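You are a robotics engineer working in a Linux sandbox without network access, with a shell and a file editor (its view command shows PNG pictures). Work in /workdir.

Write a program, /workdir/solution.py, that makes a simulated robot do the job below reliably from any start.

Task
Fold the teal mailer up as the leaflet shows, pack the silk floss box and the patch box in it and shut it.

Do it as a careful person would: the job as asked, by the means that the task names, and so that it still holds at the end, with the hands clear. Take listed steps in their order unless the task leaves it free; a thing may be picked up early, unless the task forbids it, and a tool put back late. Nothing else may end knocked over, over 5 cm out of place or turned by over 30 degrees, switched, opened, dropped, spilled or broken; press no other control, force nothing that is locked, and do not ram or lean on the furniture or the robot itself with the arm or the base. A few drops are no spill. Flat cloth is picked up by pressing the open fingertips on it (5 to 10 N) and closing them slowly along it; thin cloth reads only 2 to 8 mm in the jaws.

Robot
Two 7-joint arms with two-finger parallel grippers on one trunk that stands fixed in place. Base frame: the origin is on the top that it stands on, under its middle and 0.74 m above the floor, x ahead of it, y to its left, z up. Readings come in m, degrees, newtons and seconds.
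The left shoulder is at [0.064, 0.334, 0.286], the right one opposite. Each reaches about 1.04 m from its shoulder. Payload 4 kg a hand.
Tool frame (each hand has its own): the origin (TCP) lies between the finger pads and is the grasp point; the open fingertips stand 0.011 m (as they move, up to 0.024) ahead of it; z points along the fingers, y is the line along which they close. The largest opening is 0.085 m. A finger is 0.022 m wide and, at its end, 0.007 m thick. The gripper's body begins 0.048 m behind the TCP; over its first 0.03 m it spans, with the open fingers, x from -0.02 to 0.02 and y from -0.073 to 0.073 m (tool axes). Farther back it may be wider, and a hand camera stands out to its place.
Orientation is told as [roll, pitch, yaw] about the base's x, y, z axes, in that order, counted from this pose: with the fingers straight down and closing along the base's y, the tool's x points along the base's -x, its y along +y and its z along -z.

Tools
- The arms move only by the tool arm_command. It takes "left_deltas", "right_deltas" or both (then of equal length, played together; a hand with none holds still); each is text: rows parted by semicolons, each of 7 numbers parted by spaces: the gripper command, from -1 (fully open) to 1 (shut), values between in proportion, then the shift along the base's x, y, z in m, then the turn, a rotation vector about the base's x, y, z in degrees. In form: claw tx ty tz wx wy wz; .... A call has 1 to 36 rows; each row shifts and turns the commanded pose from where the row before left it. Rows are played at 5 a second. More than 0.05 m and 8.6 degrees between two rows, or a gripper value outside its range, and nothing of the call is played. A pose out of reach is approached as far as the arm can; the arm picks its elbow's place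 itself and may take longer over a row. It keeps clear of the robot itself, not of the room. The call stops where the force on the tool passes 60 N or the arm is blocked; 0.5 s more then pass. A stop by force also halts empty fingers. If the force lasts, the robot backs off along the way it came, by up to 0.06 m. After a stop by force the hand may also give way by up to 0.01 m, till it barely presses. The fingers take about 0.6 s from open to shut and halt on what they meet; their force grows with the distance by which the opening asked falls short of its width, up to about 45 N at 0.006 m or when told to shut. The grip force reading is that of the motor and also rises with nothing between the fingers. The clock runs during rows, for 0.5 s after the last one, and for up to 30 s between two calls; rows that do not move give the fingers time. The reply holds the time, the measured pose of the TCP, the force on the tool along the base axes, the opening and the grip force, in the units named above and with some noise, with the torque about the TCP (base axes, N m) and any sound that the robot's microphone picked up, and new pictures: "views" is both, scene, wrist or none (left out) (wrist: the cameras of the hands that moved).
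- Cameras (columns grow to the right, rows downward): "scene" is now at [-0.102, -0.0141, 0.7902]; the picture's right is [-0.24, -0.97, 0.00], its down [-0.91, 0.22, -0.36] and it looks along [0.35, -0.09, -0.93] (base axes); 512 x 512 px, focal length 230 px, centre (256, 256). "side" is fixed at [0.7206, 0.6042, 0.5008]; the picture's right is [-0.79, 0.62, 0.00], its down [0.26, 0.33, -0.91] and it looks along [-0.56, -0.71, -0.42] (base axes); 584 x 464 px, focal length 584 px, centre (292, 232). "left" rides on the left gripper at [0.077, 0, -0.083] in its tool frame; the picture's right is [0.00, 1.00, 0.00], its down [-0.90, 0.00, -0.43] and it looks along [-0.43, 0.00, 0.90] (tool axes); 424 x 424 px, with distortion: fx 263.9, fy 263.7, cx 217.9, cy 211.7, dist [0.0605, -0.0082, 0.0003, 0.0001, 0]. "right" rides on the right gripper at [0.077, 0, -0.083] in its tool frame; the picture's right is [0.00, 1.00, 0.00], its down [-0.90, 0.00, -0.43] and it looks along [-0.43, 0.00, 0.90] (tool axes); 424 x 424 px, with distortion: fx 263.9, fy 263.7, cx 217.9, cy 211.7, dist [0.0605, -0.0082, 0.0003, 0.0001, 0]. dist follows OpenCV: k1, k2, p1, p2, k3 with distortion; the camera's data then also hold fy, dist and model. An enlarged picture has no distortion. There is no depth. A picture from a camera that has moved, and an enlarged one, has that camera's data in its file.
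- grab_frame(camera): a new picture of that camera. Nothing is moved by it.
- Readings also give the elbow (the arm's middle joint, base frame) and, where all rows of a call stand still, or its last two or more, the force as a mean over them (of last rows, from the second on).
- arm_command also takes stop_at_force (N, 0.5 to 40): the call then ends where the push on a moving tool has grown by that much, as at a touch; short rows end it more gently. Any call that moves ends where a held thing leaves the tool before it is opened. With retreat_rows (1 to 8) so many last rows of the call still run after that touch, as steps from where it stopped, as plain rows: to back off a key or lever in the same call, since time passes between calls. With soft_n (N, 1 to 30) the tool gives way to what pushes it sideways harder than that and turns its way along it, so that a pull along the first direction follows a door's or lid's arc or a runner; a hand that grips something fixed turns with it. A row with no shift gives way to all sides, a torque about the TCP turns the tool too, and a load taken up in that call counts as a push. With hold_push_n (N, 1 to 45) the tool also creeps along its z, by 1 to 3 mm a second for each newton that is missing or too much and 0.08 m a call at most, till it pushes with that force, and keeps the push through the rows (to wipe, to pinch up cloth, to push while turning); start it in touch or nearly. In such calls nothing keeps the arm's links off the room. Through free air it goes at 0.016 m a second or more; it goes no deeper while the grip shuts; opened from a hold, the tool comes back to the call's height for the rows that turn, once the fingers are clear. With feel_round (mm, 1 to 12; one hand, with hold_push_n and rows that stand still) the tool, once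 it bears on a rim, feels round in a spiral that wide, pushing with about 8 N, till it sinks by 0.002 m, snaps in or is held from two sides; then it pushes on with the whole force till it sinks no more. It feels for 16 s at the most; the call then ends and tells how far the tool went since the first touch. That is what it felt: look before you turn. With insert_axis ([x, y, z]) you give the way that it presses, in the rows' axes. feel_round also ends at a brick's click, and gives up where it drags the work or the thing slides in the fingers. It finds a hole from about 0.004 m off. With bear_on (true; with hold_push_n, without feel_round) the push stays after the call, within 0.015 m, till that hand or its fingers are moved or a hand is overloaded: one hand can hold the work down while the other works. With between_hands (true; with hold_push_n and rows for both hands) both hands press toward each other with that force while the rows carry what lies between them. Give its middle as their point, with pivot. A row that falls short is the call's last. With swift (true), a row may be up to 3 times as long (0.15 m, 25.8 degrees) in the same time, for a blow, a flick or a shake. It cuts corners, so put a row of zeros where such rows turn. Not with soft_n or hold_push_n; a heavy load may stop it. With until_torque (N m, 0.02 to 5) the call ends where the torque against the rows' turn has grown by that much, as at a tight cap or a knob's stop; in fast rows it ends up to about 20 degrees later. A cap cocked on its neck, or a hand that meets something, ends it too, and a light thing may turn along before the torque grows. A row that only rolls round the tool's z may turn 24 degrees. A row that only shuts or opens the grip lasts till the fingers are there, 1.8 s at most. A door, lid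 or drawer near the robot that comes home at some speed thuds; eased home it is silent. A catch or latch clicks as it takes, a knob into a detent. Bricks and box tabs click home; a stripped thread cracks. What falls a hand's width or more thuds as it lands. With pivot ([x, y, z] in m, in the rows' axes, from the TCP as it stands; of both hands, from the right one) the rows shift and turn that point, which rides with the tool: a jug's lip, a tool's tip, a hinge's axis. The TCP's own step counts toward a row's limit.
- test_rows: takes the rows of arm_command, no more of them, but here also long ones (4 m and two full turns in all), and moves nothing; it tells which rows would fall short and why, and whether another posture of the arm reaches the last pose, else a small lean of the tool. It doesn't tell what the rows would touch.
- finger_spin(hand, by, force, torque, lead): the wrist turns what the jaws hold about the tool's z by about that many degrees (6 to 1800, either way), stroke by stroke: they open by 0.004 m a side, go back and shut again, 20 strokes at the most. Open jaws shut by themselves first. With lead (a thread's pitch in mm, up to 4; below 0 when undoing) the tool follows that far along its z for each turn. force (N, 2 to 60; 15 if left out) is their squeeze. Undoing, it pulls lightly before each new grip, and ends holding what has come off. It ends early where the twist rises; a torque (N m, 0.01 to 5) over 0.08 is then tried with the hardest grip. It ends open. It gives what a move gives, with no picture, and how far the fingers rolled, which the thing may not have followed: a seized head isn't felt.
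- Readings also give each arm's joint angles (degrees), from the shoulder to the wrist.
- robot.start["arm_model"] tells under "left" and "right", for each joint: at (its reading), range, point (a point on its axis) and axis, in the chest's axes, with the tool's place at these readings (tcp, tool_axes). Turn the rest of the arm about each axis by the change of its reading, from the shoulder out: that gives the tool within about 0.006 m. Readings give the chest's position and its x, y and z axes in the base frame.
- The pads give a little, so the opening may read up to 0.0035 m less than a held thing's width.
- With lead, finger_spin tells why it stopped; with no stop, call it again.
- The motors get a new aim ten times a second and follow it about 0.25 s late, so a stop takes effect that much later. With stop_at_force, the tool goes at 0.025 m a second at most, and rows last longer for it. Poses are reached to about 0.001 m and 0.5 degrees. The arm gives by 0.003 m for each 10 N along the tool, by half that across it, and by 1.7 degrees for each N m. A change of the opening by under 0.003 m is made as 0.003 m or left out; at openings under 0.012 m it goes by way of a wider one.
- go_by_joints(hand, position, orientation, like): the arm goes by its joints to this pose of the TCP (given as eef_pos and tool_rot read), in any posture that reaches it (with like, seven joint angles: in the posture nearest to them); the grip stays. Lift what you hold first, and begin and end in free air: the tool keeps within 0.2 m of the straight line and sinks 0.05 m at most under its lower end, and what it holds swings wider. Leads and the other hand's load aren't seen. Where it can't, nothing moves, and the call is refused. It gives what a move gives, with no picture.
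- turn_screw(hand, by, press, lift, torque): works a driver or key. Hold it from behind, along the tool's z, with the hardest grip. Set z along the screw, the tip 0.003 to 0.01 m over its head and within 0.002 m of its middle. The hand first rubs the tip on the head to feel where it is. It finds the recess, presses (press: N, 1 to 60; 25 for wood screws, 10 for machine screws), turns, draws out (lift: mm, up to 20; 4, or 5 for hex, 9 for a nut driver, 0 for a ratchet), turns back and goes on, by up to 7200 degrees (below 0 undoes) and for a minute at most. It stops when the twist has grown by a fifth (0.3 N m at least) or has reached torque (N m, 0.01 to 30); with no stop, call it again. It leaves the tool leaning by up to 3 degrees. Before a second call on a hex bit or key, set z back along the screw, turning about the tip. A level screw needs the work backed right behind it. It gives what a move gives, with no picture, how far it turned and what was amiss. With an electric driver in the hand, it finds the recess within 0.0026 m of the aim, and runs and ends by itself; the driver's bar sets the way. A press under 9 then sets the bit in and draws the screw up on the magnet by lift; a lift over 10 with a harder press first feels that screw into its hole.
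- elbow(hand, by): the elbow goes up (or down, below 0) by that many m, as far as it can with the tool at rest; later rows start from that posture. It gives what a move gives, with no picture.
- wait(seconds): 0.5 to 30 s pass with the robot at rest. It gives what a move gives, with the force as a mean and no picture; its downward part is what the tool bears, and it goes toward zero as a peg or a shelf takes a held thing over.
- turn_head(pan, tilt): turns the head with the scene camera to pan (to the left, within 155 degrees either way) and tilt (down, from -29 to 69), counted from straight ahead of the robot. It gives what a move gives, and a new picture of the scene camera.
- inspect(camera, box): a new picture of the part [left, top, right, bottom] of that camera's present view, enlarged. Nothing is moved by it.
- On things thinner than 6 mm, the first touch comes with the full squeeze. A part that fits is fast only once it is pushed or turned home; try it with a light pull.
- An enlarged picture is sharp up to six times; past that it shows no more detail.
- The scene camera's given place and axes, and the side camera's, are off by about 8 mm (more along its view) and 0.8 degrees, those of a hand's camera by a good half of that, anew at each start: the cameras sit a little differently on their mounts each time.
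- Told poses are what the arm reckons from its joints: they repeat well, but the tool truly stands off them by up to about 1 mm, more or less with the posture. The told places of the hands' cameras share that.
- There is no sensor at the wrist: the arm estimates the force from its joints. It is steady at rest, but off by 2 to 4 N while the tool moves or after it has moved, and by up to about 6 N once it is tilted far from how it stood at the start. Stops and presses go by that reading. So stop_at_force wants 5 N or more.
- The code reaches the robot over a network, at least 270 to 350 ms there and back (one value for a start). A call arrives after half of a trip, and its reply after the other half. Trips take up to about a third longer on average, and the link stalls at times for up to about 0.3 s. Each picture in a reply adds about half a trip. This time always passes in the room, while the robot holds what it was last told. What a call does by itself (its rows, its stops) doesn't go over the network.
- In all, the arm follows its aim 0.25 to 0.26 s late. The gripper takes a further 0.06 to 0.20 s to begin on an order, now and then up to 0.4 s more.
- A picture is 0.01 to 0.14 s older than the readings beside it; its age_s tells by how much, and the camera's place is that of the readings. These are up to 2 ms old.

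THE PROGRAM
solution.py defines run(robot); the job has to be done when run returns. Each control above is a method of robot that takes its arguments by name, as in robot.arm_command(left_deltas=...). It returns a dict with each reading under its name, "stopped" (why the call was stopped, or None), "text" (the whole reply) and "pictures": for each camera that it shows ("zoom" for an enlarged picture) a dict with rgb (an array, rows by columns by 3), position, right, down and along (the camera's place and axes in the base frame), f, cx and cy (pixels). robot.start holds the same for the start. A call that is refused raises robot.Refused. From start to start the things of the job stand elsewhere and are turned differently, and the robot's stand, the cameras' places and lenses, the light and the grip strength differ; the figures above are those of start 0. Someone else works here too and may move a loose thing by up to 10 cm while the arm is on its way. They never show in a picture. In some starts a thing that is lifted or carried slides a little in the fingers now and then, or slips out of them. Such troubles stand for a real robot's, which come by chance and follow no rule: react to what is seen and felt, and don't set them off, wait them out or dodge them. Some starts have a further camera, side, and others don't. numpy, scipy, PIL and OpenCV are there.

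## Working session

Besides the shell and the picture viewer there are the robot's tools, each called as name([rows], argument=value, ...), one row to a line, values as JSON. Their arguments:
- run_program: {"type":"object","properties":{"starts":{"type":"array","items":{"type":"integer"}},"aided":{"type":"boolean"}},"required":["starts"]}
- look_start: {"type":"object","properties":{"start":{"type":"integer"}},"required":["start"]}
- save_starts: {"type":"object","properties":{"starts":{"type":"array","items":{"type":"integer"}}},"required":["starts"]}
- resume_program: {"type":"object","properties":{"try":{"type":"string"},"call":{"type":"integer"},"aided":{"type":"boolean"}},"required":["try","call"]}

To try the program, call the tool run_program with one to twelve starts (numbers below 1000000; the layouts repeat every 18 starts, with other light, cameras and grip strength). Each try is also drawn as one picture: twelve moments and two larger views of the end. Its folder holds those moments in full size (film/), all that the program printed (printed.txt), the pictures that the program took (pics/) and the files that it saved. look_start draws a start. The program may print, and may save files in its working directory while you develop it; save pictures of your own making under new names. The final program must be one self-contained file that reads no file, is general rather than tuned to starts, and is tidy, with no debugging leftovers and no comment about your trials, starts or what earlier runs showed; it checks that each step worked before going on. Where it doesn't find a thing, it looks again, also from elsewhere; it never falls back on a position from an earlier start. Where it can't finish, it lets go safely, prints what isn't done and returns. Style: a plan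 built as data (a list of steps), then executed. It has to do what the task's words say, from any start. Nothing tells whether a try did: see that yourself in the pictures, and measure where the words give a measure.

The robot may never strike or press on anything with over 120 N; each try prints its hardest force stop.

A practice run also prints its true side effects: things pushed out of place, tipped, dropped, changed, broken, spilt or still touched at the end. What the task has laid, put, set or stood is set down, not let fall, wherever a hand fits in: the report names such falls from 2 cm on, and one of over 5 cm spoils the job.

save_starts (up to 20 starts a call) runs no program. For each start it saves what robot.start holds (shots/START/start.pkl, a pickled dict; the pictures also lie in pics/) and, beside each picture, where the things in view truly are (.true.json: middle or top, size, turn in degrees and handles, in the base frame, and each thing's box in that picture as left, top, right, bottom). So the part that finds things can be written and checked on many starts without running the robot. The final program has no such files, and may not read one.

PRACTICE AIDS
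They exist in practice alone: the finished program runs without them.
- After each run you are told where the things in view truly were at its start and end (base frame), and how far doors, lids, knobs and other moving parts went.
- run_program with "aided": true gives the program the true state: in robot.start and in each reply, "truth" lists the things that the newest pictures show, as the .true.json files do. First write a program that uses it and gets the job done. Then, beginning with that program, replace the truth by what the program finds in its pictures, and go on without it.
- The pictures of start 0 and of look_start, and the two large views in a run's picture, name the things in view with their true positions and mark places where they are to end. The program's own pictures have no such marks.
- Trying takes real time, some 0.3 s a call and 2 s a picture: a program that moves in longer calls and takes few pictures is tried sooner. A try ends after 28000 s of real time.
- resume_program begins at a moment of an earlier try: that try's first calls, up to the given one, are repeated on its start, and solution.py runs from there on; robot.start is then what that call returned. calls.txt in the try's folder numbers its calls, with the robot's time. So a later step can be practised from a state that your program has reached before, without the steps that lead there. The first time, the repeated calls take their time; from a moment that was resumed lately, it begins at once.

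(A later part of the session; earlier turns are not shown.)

```bash
cd /workdir && cat src/d_eyes.py src/d_fit.py src/d_sight.py src/d_things.py
```

```text
# ---------------------------------------------------------------- cameras

# axes: right, down, along; robot: spheres round those of its parts that may hide something
View = namedtuple("View", "camera rgb position axes f centre robot")


def view_of(camera, picture, robot=None):
    return View(camera, picture["rgb"], np.array(picture["position"]),
                np.array([picture["right"], picture["down"], picture["along"]]),
                picture["f"], np.array([picture["cx"], picture["cy"]]), robot)


def project(view, points):
    local = (points - view.position) @ view.axes.T
    return view.centre + view.f * local[..., :2] / np.maximum(local[..., 2:], 0.01)


def corrected(view, error):
    """A view whose camera sits off its told place by a shift and a turn in its own axes."""
    return view._replace(position=view.position + error[:3] @ view.axes,
                         axes=turn(error[3:]) @ view.axes)


class Eyes:
    """Takes undistorted pictures of parts of the room, with the cameras' errors taken out."""

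    def __init__(self, rig):
        self.rig = rig
        self.errors = {camera: np.zeros(6) for camera in CAMERAS}
        self.frames = {side: view_of(side, rig.robot.grab_frame(camera=side)["pictures"][side])
                       for side in HANDS}
        self.held = {side: rig.measured(side) for side in HANDS}
        self.turn_head(0)

    def turn_head(self, pan):
        reply = self.rig.note(self.rig.robot.turn_head(pan=pan, tilt=69))
        self.frames["scene"] = view_of("scene", reply["pictures"]["scene"])

    def frame(self, camera):
        """The camera's whole view, from where it is now."""
        frame = self.frames[camera]
        if camera in HANDS:
            then, now = self.held[camera], self.rig.measured(camera)
            spin = now.R @ then.R.T
            return frame._replace(position=now.p + spin @ (frame.position - then.p),
                                  axes=frame.axes @ spin.T)
        return frame

    def snapshot(self, camera, points=None):
        """A picture of all the camera's view, or of the part that holds these points."""
        rig, frame = self.rig, self.frame(camera)
        size = len(frame.rgb)
        pixels = np.array([[0, 0], [size, size]]) if points is None else project(frame, points)
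        low, high = np.clip([pixels.min(0), pixels.max(0)], 0, size)
        span = int(np.clip(max(high - low), size / 5, size))
        corner = np.clip((low + high - span) / 2, 0, size - span).astype(int).tolist()
        reply = rig.robot.inspect(camera=camera, box=corner + [v + span for v in corner])
        robot = joined(POST[POST[:, 2] < 0.5], *(
            arm.spheres(rig.measured(side), rig.reading[side + "_elbow"])
            for side, arm in rig.arms.items()))
        return corrected(view_of(camera, reply["pictures"]["zoom"], robot), self.errors[camera])


# ---------------------------------------------------------------- fitting drawings to pictures

def tealness(rgb):
    """About 0.45 on the mailer, 0 on grey things and -0.4 on wood."""
    r, g, b = cv2.split(np.float32(rgb))
    return (np.minimum(g, b) - r) / (g + 10)


def ramp(values, low, high):
    return np.uint8(255 * np.clip((values - low) / (high - low), 0, 1))


def covered(view, spheres, margin=0.008):
    """The pixels in which these spheres appear."""
    size = len(view.rgb)
    grid = (np.arange(0, size, 4) + 1.5)
    pixels = np.dstack(np.meshgrid(grid, grid))
    rays = np.dstack([(pixels - view.centre) / view.f, np.ones(pixels.shape[:2])]) @ view.axes
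    toward, radii = spheres[:, :3] - view.position, spheres[:, 3] + margin
    outside = norm(toward) > radii + 0.02
    grazing = np.sqrt(norm(toward[outside]) ** 2 - radii[outside] ** 2)
    hits = (rays / norm(rays)[..., None] @ toward[outside].T > grazing).any(-1)
    return cv2.resize(np.uint8(hits), (size, size), interpolation=cv2.INTER_NEAREST) > 0


def behind_robot(view):
    """The pixels in which the robot, which is grey or dark, may be hiding something."""
    brightness = view.rgb.max(-1)
    return covered(view, view.robot) & (
        (abs(tealness(view.rgb)) < 0.25) | (brightness < 0.45 * np.percentile(brightness, 80)))


def raster(view, points):
    """Pixel places in sixteenths, as OpenCV's drawing takes them."""
    return np.int32(np.clip(16 * project(view, points), -1e5, 1e5))


class Evidence:
    """Where a picture shows a thing's colour, and where something else may be hiding it."""

    def __init__(self, view, seen, hidden, target):
        self.view, self.seen, self.hidden = view, seen, np.uint8(hidden)
        self.pixel = 1000 * max(norm(target - view.position), 0.15) / view.f     # in millimetres
        self.shrunk = [seen]
        for _ in range(6):
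            self.shrunk.append(cv2.pyrDown(self.shrunk[-1]))

    def misfit(self, drawing, blur):
        """Blurred differences of a drawing; their squares add up to an area in square mm."""
        level = int(np.clip(np.round(np.log2(1700 * blur / self.pixel)), 1, 6))
        image = cv2.copyTo(self.seen, self.hidden, drawing)
        for _ in range(level):
            image = cv2.pyrDown(image)
        return (np.float32(image) - self.shrunk[level]).ravel() * (self.pixel * 2 ** level / 255)


def misfit_of(evidences, drawings, blur):
    return np.concatenate([evidence.misfit(drawing, blur)
                           for evidence, drawing in zip(evidences, drawings)])


def borne_out(evidences, drawings):
    """The share of the drawings, where nothing hides them, that has the colour in the pictures."""
    seen = visible = 0.0
    for evidence, drawing in zip(evidences, drawings):
        inside = (drawing > 0) & (evidence.hidden == 0)
        visible += inside.sum() * evidence.pixel ** 2
        seen += (evidence.seen[inside] > 127).sum() * evidence.pixel ** 2
    return seen / (visible + 1)


def descend(misfit, values, per_metre, blurs, free=None):
    """Gauss-Newton steps on misfit(values, blur), from coarse to fine.

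    `per_metre` tells how much each value has to change to shift the drawing by a metre."""
    values = np.array(values, float)
    for blur in blurs:
        nudges = np.diag(0.7 * blur * np.asarray(per_metre))[slice(None) if free is None else free]
        now = misfit(values, blur)
        for _ in range(6):
            slopes = np.array([misfit(values + nudge, blur) - misfit(values - nudge, blur)
                               for nudge in nudges]) / 2
            curvature = (slopes @ slopes.T).astype(float)
            step = -np.linalg.solve(curvature + 0.01 * np.diag(np.diag(curvature) + 1), slopes @ now)
            tried = [values + share * np.clip(step, -4, 4) @ nudges for share in (0.4, 1, 2)]
            best = min(((misfit(v, blur), v) for v in tried), key=lambda entry: entry[0] @ entry[0])
            if best[0] @ best[0] >= now @ now:
                break
            now, values = best
            if abs(step).max() < 0.25:
                break
    return values


# ---------------------------------------------------------------- seeing the mailer

def cut_edges():
    """Short pieces of the card's cut edges: their panels' numbers, corners and outward normals."""
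    slot = np.array([(1, 1), (1, -1), (-1, -1), (-1, 1)]) * SLOT_SIZE / 2
    pieces = [(0, [(s * SLOT_X + 0.7 * x, y, CARD) for x, y in slot], UP) for s in SIDES]
    for number, (name, panel) in enumerate(PANELS.items()):
        creases = [other for other in PANELS.values() if other.parent == name]
        creases += [panel] * (panel.parent is not None)
        winding = np.sign(cv2.contourArea(np.float32(panel.outline[:, :2]), oriented=True))
        for a, b in zip(panel.outline, np.roll(panel.outline, -1, 0)):
            if not any(abs(([a, b] - other.crease) @ other.outward).max() < 1e-5 for other in creases):
                ends = np.linspace(a, b, int(norm(b - a) / 0.009) + 2)
                pieces += [(number, [p - CARD / 2 * UP, q - CARD / 2 * UP, q + CARD / 2 * UP,
                                     p + CARD / 2 * UP], winding * unit(cross(b - a, UP)))
                           for p, q in zip(ends, ends[1:])]
    return map(np.array, zip(*pieces))


def panel_map():
    """Which panel each square millimetre of the flat blank belongs to, from -0.3 m on."""
    numbers = np.full((600, 600), -1, np.int32)
    for number, panel in enumerate(PANELS.values()):
        cv2.fillPoly(numbers, [np.int32(1000 * panel.outline[:, :2] + 300)], number)
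    return numbers


EDGE_PANELS, EDGE_CORNERS, EDGE_NORMALS = cut_edges()
PANEL_MAP = panel_map()
CREASES = list(PANELS)[1:]
# How far the farthest card that a crease moves is from it, about.
LEVERS = np.array([{"back": 0.14, "lid": 0.11, "outer": 0.09}.get(
    name if isinstance(name, str) else name[0], 0.045) for name in CREASES])


def draw_mailer(views, mailer):
    """Per view, a picture of where the mailer is teal: on its faces, but not on its cut edges."""
    R, t = map(np.array, zip(*(mailer.placings[name] for name in PANELS)))
    faces = [(panel.outline + side * CARD / 2 * UP) @ R[i].T + t[i]
             for i, panel in enumerate(PANELS.values()) for side in SIDES]
    corners = EDGE_CORNERS @ R[EDGE_PANELS].transpose(0, 2, 1) + t[EDGE_PANELS, None]
    normals = np.einsum("nij,nj->ni", R[EDGE_PANELS], EDGE_NORMALS)
    middles, numbers = corners.mean(1) + 0.001 * normals, np.arange(len(PANELS))[:, None]
    ends = np.cumsum([len(face) for face in faces])[:-1]
    for view in views:
        image = np.zeros(view.rgb.shape[:2], np.uint8)
        for face in np.split(raster(view, np.vstack(faces)), ends):
            cv2.fillPoly(image, [face], 255, shift=4)
        facing = ((view.position - middles) * normals).sum(1) > 0
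        eye, spots = ((points - t[:, None]) @ R for points in (view.position, middles[facing]))
        share = (eye[..., 2] - CARD / 2) / (eye[..., 2] - spots[..., 2] + 1e-9)
        crossings = np.int32(np.clip(1000 * (eye + share[..., None] * (spots - eye)) + 300, 0, 599))
        behind = ((PANEL_MAP[crossings[..., 1], crossings[..., 0]] == numbers)
                  & (share > 0) & (share < 0.998)).any(0)
        yield cv2.fillPoly(cv2.erode(image, None), list(raster(view, corners[facing][~behind])), 0,
                           shift=4)


def mailer_evidence(view, mailer, boxes=()):
    teal = tealness(view.rgb)
    hidden = (behind_robot(view) | covered(view, joined(*map(box_spheres, boxes)))) & (teal < 0.25)
    return Evidence(view, ramp(teal, 0.1, 0.3), hidden, mailer.middle)


def mailer_values(mailer):
    return np.r_[mailer.middle[:2], mailer.yaw, [mailer.folds[name] for name in CREASES]]


def mailer_of(values):
    return Mailer([*values[:2], 0], values[2], dict(zip(CREASES, values[3:])))


MAILER_PER_METRE = np.r_[1, 1, np.degrees(1 / np.r_[0.12, LEVERS])]
PLACE = [0, 1, 2]


def search_mailer(view, guess):
    """The place at which the mailer, folded as guessed, best covers the teal in a scene picture."""
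    top = view._replace(rgb=np.zeros((400, 400, 3)), axes=np.array([-Y, -X, -UP]), f=160,
                        centre=np.array([200.0, 240.0]))
    spread = np.array([(x, y, 0) for x in (0, 0.3) for y in (-0.3, 0.3)])
    warp = cv2.getPerspectiveTransform(*(np.float32(project(v, spread)) for v in (view, top)))
    evidence = mailer_evidence(view, guess)
    votes = cv2.warpPerspective(np.float32(evidence.seen / 255 - 0.5) * (1 - evidence.hidden),
                                warp, (400, 400))
    middle, best = project(top, guess.middle).astype(int), []
    for yaw in range(0, 360, 10):
        drawing, = draw_mailer([top._replace(centre=top.centre - middle + 70)],
                               guess.moved(guess.middle, yaw))
        scores = cv2.filter2D(votes, -1, np.float32(drawing[:141, :141]), borderType=cv2.BORDER_CONSTANT)
        _, score, _, peak = cv2.minMaxLoc(scores)
        shift = (peak - middle) @ top.axes[:2] * top.position[2] / top.f
        best.append((score, guess.moved(guess.middle + shift, yaw)))
    return max(best, key=lambda entry: entry[0])[1]


def fit_place(evidences, mailer, blurs):
    views = [evidence.view for evidence in evidences]
    return mailer_of(descend(
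        lambda values, blur: misfit_of(evidences, draw_mailer(views, mailer_of(values)), blur),
        mailer_values(mailer), MAILER_PER_METRE, blurs, PLACE))


def fit_folds(evidences, guess):
    """Fit place and folds; a fold that the pictures do not show stays as guessed."""
    views, expected = [evidence.view for evidence in evidences], mailer_values(guess)

    def misfit(values, blur):
        doubt = np.float32(4 * np.arcsinh((values - expected)[3:] / 8))
        return np.r_[misfit_of(evidences, draw_mailer(views, mailer_of(values)), blur), doubt]

    values = descend(misfit, expected, MAILER_PER_METRE, (0.005,))
    for _ in range(3):
        before = values
        for i, nudge in enumerate(np.eye(len(values))[3:], 3):
            values = min([values] + [values + (angle - values[i]) * nudge
                                     for angle in range(-48, 175, 9)],
                         key=lambda values: norm(misfit(values, 0.004)))
        if abs(values - before).max() < 6:
            break
        values = descend(misfit, values, MAILER_PER_METRE, (0.005,))
    return mailer_of(descend(misfit, values, MAILER_PER_METRE, (0.0025,)))


def find_place(views, guess, boxes=(), least=0.85):
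    """The mailer, folded as guessed, where the pictures show it near the guess; or None."""
    evidences = [mailer_evidence(view, guess, boxes) for view in views]
    mailer = fit_place(evidences, guess, (0.016, 0.005))
    return mailer if borne_out(evidences, draw_mailer(views, mailer)) > least else None


def track_mailer(views, guess, boxes):
    """The mailer's place and folds, or None if the pictures do not bear them out."""
    evidences = [mailer_evidence(view, guess, boxes) for view in views]
    mailer = fit_folds(evidences, fit_place(evidences, guess, (0.02, 0.008)))
    print('   borne',round(borne_out(evidences, draw_mailer(views, mailer)),3)) if borne_out(evidences, draw_mailer(views, mailer))<0.955 else 0 #DBG
    return mailer if borne_out(evidences, draw_mailer(views, mailer)) > 0.935 else None


def calibrate(views, blank):
    """The blank's place and the cameras' errors that make all views of it agree."""
    evidences = [mailer_evidence(view, blank) for view in views]
    usual = np.concatenate([np.repeat([0.008, 0.8], 3) * (1 if camera == "scene" else 0.55)
                            for camera in CAMERAS])

    def unpack(values):
        return blank.moved([*values[:2], 0], values[2]), dict(zip(CAMERAS, values[3:].reshape(-1, 6)))

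    def misfit(values, blur):
        mailer, errors = unpack(values)
        drawings = draw_mailer([corrected(view, errors[view.camera]) for view in views], mailer)
        return np.r_[misfit_of(evidences, drawings, blur), np.float32(3 * values[3:] / usual)]

    per_metre = np.r_[MAILER_PER_METRE[:3], np.tile([1, 1, 3, 120, 120, 400], len(CAMERAS))]
    return unpack(descend(misfit, np.r_[mailer_values(blank)[:3], 0 * usual], per_metre,
                          (0.012, 0.005, 0.002, 0.002)))


# ---------------------------------------------------------------- seeing the boxes and the table

Table = namedtuple("Table", "outline furniture")


def colours(rgb):
    """Hue (0 is red, 1 yellow), saturation and brightness, counted from those of the table's wood."""
    r, g, b = cv2.split(np.float32(rgb))
    fullness = r - np.minimum(g, b)
    hue, saturation = (g - b) / (abs(fullness) + 3), fullness / (r + 10)
    wood = (saturation > 0.27) & (saturation < 0.56) & (hue > 0.3) & (hue < 0.67)
    return [values - np.median(np.r_[values[wood], usual])
            for values, usual in ((hue, 0.54), (saturation, 0.4), (np.log(r + 5), 5))]


def box_patches(name, rgb):
    """Outlines of the patches in a box's colour: pink, or yellower and fuller than the wood."""
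    hue, saturation, _ = colours(rgb)
    mask = ((hue < -0.7) & (saturation > -0.15) if name == "patch box"
            else (hue > 0.085) & (saturation > 0.06))
    kernel = np.ones((3, 3))
    mask = cv2.morphologyEx(cv2.morphologyEx(np.uint8(mask), cv2.MORPH_CLOSE, kernel),
                            cv2.MORPH_OPEN, kernel)
    contours = cv2.findContours(mask, cv2.RETR_EXTERNAL, cv2.CHAIN_APPROX_SIMPLE)[0]
    return [cv2.convexHull(contour)[:, 0] for contour in contours if cv2.contourArea(contour) > 40]


def on_level(view, pixels, height):
    """Where the rays through these pixels come down to a height."""
    rays = np.c_[(pixels - view.centre) / view.f, np.ones(len(pixels))] @ view.axes
    return view.position + rays * (height - view.position[2]) / np.minimum(rays[:, 2:], -0.01)


def box_guesses(name, view, mailer, support):
    """Where a box would lie, on the table or in the mailer, for each patch of about its size."""
    length, width, height = size = BOX_SIZES[name]
    for patch in box_patches(name, view.rgb):
        top = on_level(view, patch, support + height)
        if not mailer.holds(top.mean(0)):
            top = on_level(view, patch, height)
        (x, y), sides, angle = cv2.minAreaRect(np.float32(top[:, :2]))
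        if 0.25 < np.prod(sides) / (length * width) < 2.5 and -0.1 < x < 0.6 and abs(y) < 0.9:
            yield Box(np.array([x, y, top[0, 2] - height / 2]),
                      turn((angle + 90 * (sides[0] < sides[1])) * UP), size)


def draw_box(views, box):
    corners = (list(itertools.product(SIDES, repeat=3)) * np.array(box.size) / 2) @ box.axes.T
    for view in views:
        ahead = (corners + box.middle - view.position) @ view.axes[2] > 0.03
        outline = cv2.convexHull(raster(view, corners + box.middle))
        yield cv2.fillConvexPoly(np.zeros(view.rgb.shape[:2], np.uint8), outline,
                                 255 * int(ahead.all()), shift=4)


def fit_box(name, views, guess, free, spins=(0,)):
    """The box fitted to the pictures, and how well it and its colour overlap there.

    `free` picks from its shifts along its own three axes and its turns about them."""
    evidences = []
    for view, drawing in zip(views, draw_box(views, guess)):
        seen = np.zeros_like(drawing)
        for patch in box_patches(name, view.rgb):
            if (cv2.fillConvexPoly(np.zeros_like(drawing), patch, 255) & drawing).any():
                cv2.fillConvexPoly(seen, patch, 255)
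        teal = cv2.dilate(np.uint8(tealness(view.rgb) > 0.25), np.ones((5, 5))) > 0
        evidences.append(Evidence(view, seen, (behind_robot(view) | teal) & (seen == 0), guess.middle))

    def box_of(values):
        return Box(guess.middle + guess.axes @ values[:3], guess.axes @ turn(values[3:]), guess.size)

    def misfit(values, blur):
        return misfit_of(evidences, draw_box(views, box_of(values)), blur)

    values = min((descend(misfit, np.r_[LEVEL, spin * UP], np.repeat([1, 1400], 3),
                          (0.012, 0.004, 0.0015), free) for spin in spins),
                 key=lambda values: norm(misfit(values, 0.0015)))
    area = sum(evidence.seen.sum() / 255 * evidence.pixel ** 2 for evidence in evidences)
    return box_of(values), 1 - norm(misfit(values, 0.0015)) ** 2 / (area + 1)


def spot_box(name, views, mailer, support):
    """The box, if the pictures show at least half of it; `support` is the level in the mailer."""
    guesses = []
    for view in views:
        for guess in box_guesses(name, view, mailer, support):
            if all(norm(guess.middle - other.middle) > 0.03 for other in guesses):
                guesses.append(guess)
    fits = [fit_box(name, views, guess, [0, 1, 5], (0, 90)) for guess in guesses]
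    print('   fits',name,[(b.middle[:2].round(3),round(o,2)) for b,o in fits]) if len(fits)!=1 or fits[0][1]<0.85 else 0 #DBG
    box, overlap = max(fits, key=lambda entry: entry[1], default=(None, 0))
    return box if overlap > 0.8 else None


def find_table(view):
    """The outline of the wooden top, and a wall that leans back wherever a thing stands ahead."""
    cell = 0.005
    xs, ys = np.arange(-0.3, 0.8, cell), np.arange(-1.1, 1.1, cell)
    pixels = np.float32(project(view, np.dstack([*np.meshgrid(xs, ys), np.zeros((len(ys), len(xs)))])))
    hue, saturation, brightness = colours(view.rgb)
    wood = (abs(hue) < 0.13) & (abs(saturation) < 0.11) & (brightness > -0.5)
    grey = (saturation < -0.17) & (tealness(view.rgb) < 0.15) & ~covered(view, view.robot, 0.015)
    wood, grey = (cv2.morphologyEx(cv2.remap(np.uint8(mask), pixels, None, cv2.INTER_NEAREST),
                                   cv2.MORPH_OPEN, np.ones((4, 4)))
                  for mask in (wood, grey))
    parts = cv2.connectedComponents(wood)[1]
    near = np.isin(parts, parts[:, abs(xs - 0.15) < 0.1]) & (wood > 0)
    outline = cv2.convexHull(cv2.findNonZero(np.uint8(near)))
    top = cv2.erode(cv2.fillConvexPoly(np.zeros_like(wood), outline, 1), np.ones((9, 9)))
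    taken = ((grey & top) * (xs > 0.27) > 0)[::4]
    feet = [(xs[row.argmax()], y) for y, row in zip(ys[::4], taken) if row.any()]
    return Table(np.float32(outline * cell + [xs[0], ys[0]]), joined(
        *(rod((x + 0.02, y, 0), (x + 0.115, y, 0.26), 0.022)[::2] for x, y in feet if x < 0.5)))


def is_on_table(table, point, margin):
    return cv2.pointPolygonTest(table.outline, tuple(point[:2]), True) > margin
```

```bash
cd /workdir && cat src/e_push.py src/e_skill.py src/e_wall.py src/f_carry.py
```

```text
# ---------------------------------------------------------------- sliding the flat blank

BALANCE = np.array([0.0, 0.055, 0.0])       # where the flat blank's weight acts
GYRATION = 0.125                            # mean lever of its friction on the table
FREE_STRIP = (-0.07, 0.36)                  # depths of the table that the blank may cover
DRAG_YIELD = 0.55                           # how much of a pressed fingertip's way it follows
# Places on the right half of the rim where a fingertip can push: x, y, the inward direction
# and how far from it the push may point without slipping.
PUSH_PLACES = (
    (0.03, -0.1035, 90, 18), (0.06, -0.1035, 90, 18), (0.085, -0.1015, 90, 15),
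    (0.1227, -0.068, 180, 18), (0.1227, -0.0487, 135, 45), (0.16, -0.0434, 90, 18),
    (0.183, -0.0424, 90, 18), (0.2007, -0.024, 180, 15), (0.2007, 0.024, 180, 15),
    (0.183, 0.0424, 270, 18), (0.16, 0.0434, 270, 18), (0.1227, 0.0487, 225, 45),
    (0.1227, 0.068, 180, 15), (0.1193, 0.158, 180, 12), (0.10, 0.178, 251, 18),
    (0.067, 0.215, 180, 18), (0.03, 0.2455, 270, 18), (0.0, 0.2455, 270, 18))
Push = namedtuple("Push", "point inward direction length shift spin")


def blank_pushes():
    """Every push, with the shift of the balance point and the spin that follow from it."""
    pushes = []
    for (x, y, inward, spread), s in itertools.product(PUSH_PLACES, SIDES):
        point, mirror = np.array([s * x, y, 0.0]), [s, 1, 1]
        for slant in np.linspace(-spread, spread, 3 if spread < 30 else 7):
            force = heading(inward + slant) * mirror
            rate = cross(point - BALANCE, force)[2] / GYRATION ** 2
            velocity = force + rate * cross(UP, point - BALANCE)
            for length in (0.015, 0.03, 0.05, 0.08, 0.12, 0.17):
                spin = np.degrees(rate * length / norm(velocity))
                if length < 0.09 or abs(spin) > 170 * length:
                    shift = turn(spin / 2 * UP) @ force * length / norm(velocity)
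                    pushes.append(Push(point, heading(inward) * mirror, unit(velocity), length,
                                       shift * np.sinc(spin / 360), spin))
    for azimuth, length in itertools.product(range(0, 360, 15), (0.015, 0.03, 0.05, 0.075)):
        way = heading(azimuth)
        pushes.append(Push(BALANCE, None, way, length / DRAG_YIELD, length * way, 0.0))
    return pushes


def after_push(mailer, push, share=1.0):
    yaw = mailer.yaw + share * push.spin
    shift = (turn((share - 1) * push.spin / 2 * UP) @ push.shift * share
             * np.sinc(share * push.spin / 360) / np.sinc(push.spin / 360))
    return mailer.moved(mailer.at(*(BALANCE + shift)) - turn(yaw * UP) @ BALANCE, yaw)


def distance_left(places, yaws, goal):
    """How far poses of the blank (balance point as a complex number, yaw) are from a goal."""
    return np.hypot(abs(places - complex(*goal.at(*BALANCE)[:2])), 0.0035 * wrap(yaws - goal.yaw))


def ranked_pushes(mailer, goal, furniture):
    """The pushes, best first, each judged together with the best one that could follow it."""
    pushes = blank_pushes()
    shifts = np.array([complex(*push.shift[:2]) for push in pushes])
    spins = np.array([push.spin for push in pushes])
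    points = np.array([complex(*(push.point - BALANCE)[:2]) for push in pushes])
    rim = (np.vstack([panel.outline for panel in PANELS.values()]) - BALANCE) @ [1, 1j, 0]

    feet, ys = furniture[furniture[:, 2] < 0.01], np.arange(-1, 1, 0.02)
    limits = [(feet[abs(feet[:, 1] - y) < 0.04, 0] - 0.045).min(initial=FREE_STRIP[1]) for y in ys]

    def outside(places, yaws):
        spots = places[:, None] + np.exp(1j * np.radians(yaws))[:, None] * rim
        return (np.maximum(FREE_STRIP[0] - spots.real.min(1), 0)
                + np.maximum((spots.real - np.interp(spots.imag, ys, limits)).max(1), 0))

    place, facing = complex(*mailer.at(*BALANCE)[:2]), complex(*mailer.x[:2])
    places, yaws = place + shifts * facing, mailer.yaw + spins
    facings = np.exp(1j * np.radians(yaws))[:, None]
    behind_post = ((places[:, None] + facings * points).real < 0.11) & (spins != 0)
    second = (distance_left(places[:, None] + facings * shifts, yaws[:, None] + spins, goal)
              + behind_post).min(1)
    first = distance_left(places, yaws, goal)
    cost = (np.minimum(first, 0.5 * first + 0.5 * second + 0.006) + 0.15 * abs(spins) * 0.0035
            + 2 * np.maximum(outside(places, yaws),
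                             0.5 * outside((place + places) / 2, mailer.yaw + spins / 2)))
    return [pushes[i] for i in np.argsort(cost)
            if pushes[i].inward is None or mailer.at(*pushes[i].point)[0] > 0.09][:200]


def leans_to_try(amounts=(18, 32)):
    return [LEVEL] + [amount * heading(azimuth) for amount in amounts
                      for azimuth in (0, 45, -45, 90, -90, 135, -135)]


def pushing_path(mailer, push, facing, lean):
    """A shut hand comes down beside the rim, then goes along with the blank that it pushes."""
    path = []
    for share in np.linspace(0, 1, int(push.length / 0.03) + 2):
        now = after_push(mailer, push, share)
        inward = now.axes @ push.inward
        R = attitude(facing * inward, lean)
        corners = tip_corners(R)
        drop = corners[:, 2].min()
        lead = (corners[corners[:, 2] < drop + 0.0025] @ inward).max()
        path.append(tip_at(now.at(*push.point) - lead * inward - drop * UP, R))
    beside = shifted(path[0], -0.022 * mailer.axes @ push.inward)
    return [shifted(beside, 0.04 * UP), beside] + path


def dragging_path(mailer, push, facing, lean):
    """A shut hand presses on the blank, ahead of the post, and draws it along."""
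    way = mailer.axes @ push.direction * push.length
    spots = [mailer.at(x, y, CARD) - 0.2 * way
             for x in (-0.075, -0.04, 0, 0.04, 0.075) for y in np.arange(-0.06, 0.16, 0.03)]
    spot = min(spots, key=lambda p: norm(p + way / 2 - [0.18, 0, 0]))
    down = standing(spot, attitude(facing * Y + 0.5 * X, lean))
    return [shifted(down, by) for by in (0.04 * UP, 0.004 * UP, -0.004 * UP, way - 0.004 * UP)]


def push_once(job, goal):
    rig, mailer, things = job.rig, job.mailer, job.things()
    busy = sorted(HANDS, key=lambda side: norm(rig.arms[side].pose.p - mailer.middle))
    for push in ranked_pushes(mailer, goal, rig.furniture):
        make_path = dragging_path if push.inward is None else pushing_path
        for lean, side, facing in itertools.product(leans_to_try(), busy, SIDES):
            path = make_path(mailer, push, facing, lean)
            rolls = [rig.arms[side].roll(pose) for pose in path]
            if np.ptp(rolls) < 120 and rig.fits(side, path, things, room=0.012, alone=True):
                rig.make_room(side, path, things)
                rig.go(side, path[0], things)
                job.confirm_mailer()
                rig.move(side, path[1:], 0.012)
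                job.mailer = after_push(mailer, push)
                rig.withdraw(side, 0.05 * UP - 0.004 * job.mailer.axes @ push.direction)
                print('PUSH',side,push.inward is None,*push.point[:2],*push.direction[:2].round(3),round(push.length,3),*lean[:2].round(),*mailer.middle[:2],mailer.yaw,*job.mailer.middle[:2].round(3),round(job.mailer.yaw)) #DBG
                return
    raise Failure("no hand can push the blank")


# ---------------------------------------------------------------- holding and folding flaps

TABLE_DEPTH = 0.27      # the table reaches at least this far ahead
Flap = namedtuple("Flap", "crease outward length")      # crease: a point on it, on the table


def swept(rig, side, path, count=7):
    """What an arm passes through on a path, as obstacles."""
    picks = np.unique(np.linspace(0, len(path) - 1, count).round().astype(int))
    return joined(*(rig.arms[side].spheres(path[i]) for i in picks))


def can_follow(rig, side, path, *things):
    rolls = [rig.arms[side].roll(pose) for pose in path]
    return abs(np.diff(rolls)).max() < 120 and rig.fits(side, path, *things, room=0.003, alone=True)


def end_ahead(mailer):
    return np.sign(mailer.x[0])


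def rim_spots(mailer, s):
    return [mailer.at(s * RIM_X, y, RIM_Z) for y in (0, -0.015)]


def far_end_spots(mailer, s, distances):
    """Spots so far beyond the mailer's middle, or on the other side wall once that stands."""
    if mailer.folds["outer", -s] > 80:
        return rim_spots(mailer, -s)
    return [mailer.at(-s * x, y, CARD) for x in distances for y in (0, -0.015)]


def find_hold(rig, side, spots, mailer, things):
    """A pose in which this hand can press one of the spots down, or None.

    It keeps off the slots in the floor, as a fingertip would stick in them."""
    slots = np.array([mailer.at(s * SLOT_X, y, CARD) for s in SIDES for y in (-0.006, 0.006)])
    spots = [spot for spot in spots if norm(slots - spot).min() > 0.0205 and spot[0] < TABLE_DEPTH]
    arm, obstacles = rig.arms[side], joined(POST, rig.furniture, things)
    best = (-np.inf, None)
    for amount in (0, 10, 18, 26, 35):
        if best[0] > 0.016 - amount * 3e-4:
            break
        azimuths = np.linspace(0, 360, 1 + int(amount * 0.7), endpoint=False)
        for azimuth, spot, camera in itertools.product(azimuths, spots, (90, -90, 0, 180)):
            pose = poking(spot, attitude(heading(mailer.yaw + camera), amount * heading(azimuth)))
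            if arm.slack(pose) > 4:
                room = min(arm.room(pose, obstacles), 0.016)
                if room > 0.002:
                    best = max(best, (room - amount * 3e-4, pose), key=lambda entry: entry[0])
    return best[1]


def pair_up(rig, options, states, *spared):
    """Of the options (path, spots), the first in which one hand can follow the path while the
    other one holds a spot down: (hand, path, hold), or None.

    The holding hand keeps off the mailer in all its states, the working one off what is spared."""
    panels = joined(*(state.spheres() for state in states))
    for path, spots in options:
        for side in sorted(HANDS, key=lambda side: -rig.arms[side].sign * (path[0].p - spots[0])[1]):
            if can_follow(rig, side, path, *spared):
                things = joined(panels[panels[:, 2] > spots[0][2] + 0.002], swept(rig, side, path))
                hold = find_hold(rig, OTHER[side], spots, states[0], things)
                if hold:
                    return side, path, hold
    return None


def hold_down(job, side, hold):
    job.rig.go(side, shifted(hold, 0.03 * UP), job.things())
    job.confirm_mailer()
    job.rig.press(side, hold)


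@contextmanager
def holding(job, options, states, *spared):
    """One hand holds the mailer down while the other works; gives that hand and its path."""
    rig = job.rig
    found = pair_up(rig, options, states, *spared)
    if not found:
        raise NoRoom("the hands cannot both reach the mailer")
    side, path, hold = found
    print('hold',OTHER[side],job.mailer.axes.T@(tip_of(hold)-job.mailer.middle),hold.R[:,2].round(2),hold.R[:,0].round(1),'work',job.mailer.axes.T@(tip_of(path[0])-job.mailer.middle),path[0].R[:,2].round(2)) #DBG
    hold_down(job, OTHER[side], hold)
    rig.travel(side, path[0], job.things())
    yield side, path[1:]
    rig.travel(side, rig.arms[side].watching, job.things())
    rig.withdraw(OTHER[side], 0.04 * UP)


def flap_pose(flap, across, up, lean, aside):
    """The shut hand with the lower edge of its side that faces the crease at (across, up)."""
    R = turn(cross(UP, flap.outward) * lean) @ attitude(flap.outward, aside)
    low = PAD_THICKNESS * sin(norm(aside))
    return tip_at(flap.crease + across * flap.outward + (up + low) * UP, R, x=-PAD_WIDTH / 2)


def asides(flap):
    """Leans along the crease, which may bring a flap within reach."""
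    along = cross(UP, flap.outward)
    return [amount * along * (1 if along[0] > 0 else -1) for amount in (0, 12, 24, -12, 34)]


FLICK_PRELOAD = 0.008       # how far the hand is sent into a flap's edge
FLICK_DEPTH = 0.0025        # and into the table


def flick_path(flap, aside, angle=60):
    """The fingertips bear on the edge of a flat flap and take it up by friction."""
    path = [flap_pose(flap, flap.length + 0.012, up, 0, aside) for up in (0.03, -FLICK_DEPTH)]
    for t in np.linspace(0, angle, int(angle / 5) + 1):
        path.append(flap_pose(flap, (flap.length - FLICK_PRELOAD) * cos(t),
                              (flap.length - 0.55 * FLICK_PRELOAD) * sin(t) - FLICK_DEPTH * cos(t),
                              min(t, 15), aside))
    return path + [shifted(path[-1], 0.025 * (cos(angle) * flap.outward + sin(angle) * UP))]


def flick_options(mailer, flap, spots):
    return ((flick_path(flap, aside), spots) for aside in asides(flap)), [mailer]


def flick(job, name, flap, spots):
    """Raise a flat flap so far that it stays off the table when it springs back."""
    rig = job.rig
    with holding(job, *flick_options(job.mailer, flap, spots)) as (side, path):
        rig.move(side, path[:2] + path[1:-1], 0.008)
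        dbg(job,'peak',side) #DBG
        rig.withdraw(side, path[-1].p - path[-2].p)
        job.expect({name: 24})


def bearing_pose(flap, edge, angle, depth, lean, aside):
    """The shut hand behind a panel that stands at an angle, its tip so far in from the edge.

    `edge` is (across, up) of that edge on the panel's outer face, from the flap's crease."""
    slope = max(angle, 90 - lean)
    across, up = (edge - depth * np.array([cos(slope), sin(slope)])
                  + PAD_WIDTH * max(0, -sin(angle + lean)) * np.array([sin(angle), -cos(angle)]))
    return flap_pose(flap, across, max(up, 0.0005 + PAD_WIDTH * sin(lean)), lean, aside)


def from_outside(flap, path):
    return [shifted(path[0], 0.02 * flap.outward + up * UP) for up in (0.04, 0)] + path


def sweep_path(flap, start, aside, lean, end=170):
    """Push a raised flap up and over."""
    return from_outside(flap, [
        bearing_pose(flap, np.array([flap.length * cos(t) + CARD / 2 * sin(t),
                                     flap.length * sin(t) + CARD / 2 * (1 - cos(t))]),
                     t, 0.013, lean, aside)
        for t in np.linspace(start, end, int((end - start) / 8) + 2)])


def crease_wall(job, name, options, states):
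    """Bend a wall far over and keep it there till it will stand upright by itself."""
    rig = job.rig
    with holding(job, options, states) as (side, path):
        rig.move(side, path[:-6], 0.015)
        rig.move(side, path[-6:], 0.008)
        dbg(job,'peak',side) #DBG
        rig.wait(20)
        rig.move(side, path[-2:max(1, len(path) - 14):-1], 0.02)
        rig.withdraw(side, path[0].p - path[1].p + 0.05 * UP)
        job.expect({name: 88, **{(name + " ear", s): -22 for s in SIDES}})


# ---------------------------------------------------------------- the back wall

BLANK_PLACES = {s: Mailer([0.167, -s * 0.138, 0], s * 55 - 90) for s in SIDES}


def tuck_flap(mailer):
    """The flat tuck flap, and the spots at which the lid can be held down beside it."""
    return (Flap(mailer.at(0, LID_Y + LID), mailer.y, TUCK),
            [mailer.at(0, y, CARD) for y in (0.15, 0.12, 0.17)])


def lift_tuck(job):
    flick(job, "tuck", *tuck_flap(job.mailer))


def back_flap(mailer):
    far = end_ahead(mailer)
    return (Flap(mailer.at(0, HALF_WIDTH), mailer.y, WALL),
            [mailer.at(far * x, y, CARD)
             for x, y in ((0.12, -0.03), (0.17, -0.025), (0.13, 0), (0.175, 0))])


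def lid_swing_path(mailer, flap, aside):
    """Swing lid and back wall up by the tuck flap; the tip slides outward, or the lid buckles."""
    path = []
    for t in (0, 5, 10, *range(15, 126, 10)):
        give = min(t, 13)
        folds = {"back": mailer.folds["back"] * (1 - t / 125) + t, "lid": mailer.folds["lid"] + give,
                 "tuck": max(mailer.folds["tuck"], 20) + 0.7 * give}
        edge = mailer.folded(folds).on("tuck", 0, TUCK_END, -CARD / 2) - flap.crease
        path.append(bearing_pose(flap, np.array([edge @ mailer.y, edge[2]]), sum(folds.values()),
                                 np.interp(t, (0, 10, 125), (0.012, 0.028, 0.014)), 25, aside))
    return from_outside(flap, path)


def back_wall_states(mailer):
    return [mailer.folded({"back": angle}) for angle in (20, 90, 105, 120, 135, 150)]


def lid_swing_options(mailer):
    flap, spots = back_flap(mailer)
    return (((lid_swing_path(mailer, flap, aside), spots) for aside in asides(flap)),
            back_wall_states(mailer))


def swing_lid_up(job):
    with holding(job, *lid_swing_options(job.mailer)) as (side, path):
        job.rig.move(side, path, 0.025)
        dbg(job,'peak',side) #DBG
        job.rig.move(side, path[-2:7:-1], 0.04)
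        job.rig.withdraw(side, 0.02 * job.mailer.y + 0.04 * UP)
        job.expect({"back": 61})


def back_sweep_options(mailer, start):
    flap, spots = back_flap(mailer)
    return (((sweep_path(flap, start, aside, 35), spots) for aside in asides(flap)),
            back_wall_states(mailer))


def crease_back_wall(job):
    crease_wall(job, "back", *back_sweep_options(job.mailer, job.mailer.folds["back"] - 5))


def back_wall_has_room(job, blank):
    """Whether the lid can swing up where this blank lies, and both hands can do their parts."""
    rig = job.rig
    fixed = joined(POST, rig.furniture, *(arm.base for arm in rig.arms.values()))
    swing = joined(*(blank.folded({"back": angle}).spheres() for angle in range(10, 151, 10)))
    return (clearance(swing, fixed) > 0.004
            and max(outline[:, 0].max() for outline in blank.outlines().values()) < 0.38
            and all(pair_up(rig, *options) for options in (
                flick_options(blank, *tuck_flap(blank)), lid_swing_options(blank),
                back_sweep_options(blank, 55))))


# ---------------------------------------------------------------- drawing the mailer by its lid

def work_places(*places):
    """For each end of the mailer, the places (x, y, slant) with that end ahead, best first."""
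    return {s: [Mailer([x, s * y, 0], 90 - s * slant) for x, y, slant in places] for s in SIDES}


SIDE_PLACES = work_places((0.19, -0.03, 30), (0.18, -0.08, 6), (0.18, -0.06, 18))
LID_PLACES = work_places((0.19, 0.06, 30), (0.18, 0.06, 22), (0.2, 0.06, 34))


def pinch_pose(mailer, name, x, y, facing, gap, slant=0):
    """The hand astride a panel, from its free edge, with the fingertips at its point (x, y)."""
    R = mailer.placings[name][0]
    normal, inward = facing * R[:, 2], -turn(slant * R[:, 2]) @ R @ PANELS[name].outward
    return tip_at(mailer.on(name, x, y), np.c_[cross(normal, inward), normal, inward], gap)


def mailer_room(job, mailer):
    """How well the mailer keeps off the robot and the furniture."""
    rig = job.rig
    reach = max(outline[:, 0].max() for outline in mailer.outlines().values())
    fixed = joined(POST, rig.furniture, *(arm.base for arm in rig.arms.values()))
    return min(clearance(mailer.spheres(), fixed), 0.385 - reach)


def mailer_route(job, goal, straighter):
    """Places on the way to a goal, for the mailer to pass the post as widely as it can."""
    mailer, spin = job.mailer, wrap(goal.yaw - job.mailer.yaw)
    way = goal.middle - mailer.middle
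    shares = np.linspace(0, 1, int(max(abs(spin) / 8, norm(way) / 0.02)) + 3)
    routes = [[mailer.moved(mailer.middle + k ** delay * way + bulge * sin(180 * k) * X,
                            mailer.yaw + k * spin)
               .folded({"back": np.interp(k, (0, 1), (mailer.folds["back"], 93)),
                        "tuck": mailer.folds["tuck"] - (1 - k) * straighter}) for k in shares]
              for delay in (1, 2, 4) for bulge in (0, 0.02, -0.02)]
    return max(routes, key=lambda route: min(0.015, *(mailer_room(job, m) for m in route[1:-1])))


def draw_to(job, goal):
    """Take the standing lid by its tuck flap and slide the mailer to a place."""
    rig, routes = job.rig, [mailer_route(job, goal, straighter) for straighter in (0, 15)]
    busy = sorted(HANDS, key=lambda side: norm(rig.arms[side].pose.p - job.mailer.middle))
    for slant, route, side, facing in itertools.product((0, 12, -12, 24, -24), routes, busy, SIDES):
        grip = partial(pinch_pose, name="tuck", x=0, y=TUCK_END - 0.025, facing=facing, slant=slant)
        path = [grip(mailer, gap=0) for mailer in route]
        before, after = (grip(mailer, gap=0.06) for mailer in (route[0], route[-1]))
        above = backed_off(before, 0.05)
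        if can_follow(rig, side, [above] + path):
            print('draw',side,slant,round(min(mailer_room(job,m) for m in route),3)) #DBG
            rig.make_room(side, path, job.things())
            rig.go(side, above, job.things())
            job.confirm_mailer()
            rig.move(side, [before, path[0], path[0], path[0]])
            rig.move(side, [shifted(pose, 0.005 * UP) for pose in path] + path[-1:], 0.015)
            rig.withdraw(side, after.p - path[-1].p, after.gap)
            rig.withdraw(side, -0.05 * after.R[:, 2])
            job.mailer = route[-1]
            return
    raise NoRoom("no hand can draw the mailer to its place")


def bring_to(job, place, slack):
    for allowed in (slack, 0.016, 0.016):
        if not job.mailer.is_at(place, allowed):
            draw_to(job, place)
            job.look()


def right_back_wall(job):
    draw_to(job, job.mailer)


def right_front_wall(job):
    """Pinching the front wall in an upright hand stands it up straight."""
    rig, mailer = job.rig, job.mailer
    leaning = mailer.on("front", 0, -HALF_WIDTH - 0.04)
    for side, facing in itertools.product(HANDS, SIDES):
        R = attitude(facing * mailer.x, 4 * mailer.y)
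        around = tip_at(flat(leaning) + 0.022 * UP, R, 0.045)
        shut = tip_at(mailer.at(0, -HALF_WIDTH, 0.02), R)
        above = shifted(around, 0.06 * UP)
        if rig.fits(side, [above, around, shut], alone=True):
            rig.go(side, above, job.things())
            job.confirm_mailer()
            rig.move(side, [around])
            rig.move(side, [shut] * 4)
            rig.withdraw(side, LEVEL, 0.035)
            rig.withdraw(side, 0.06 * UP)
            job.expect({"front": 88})
            return
    raise NoRoom("no hand can reach the front wall")
```

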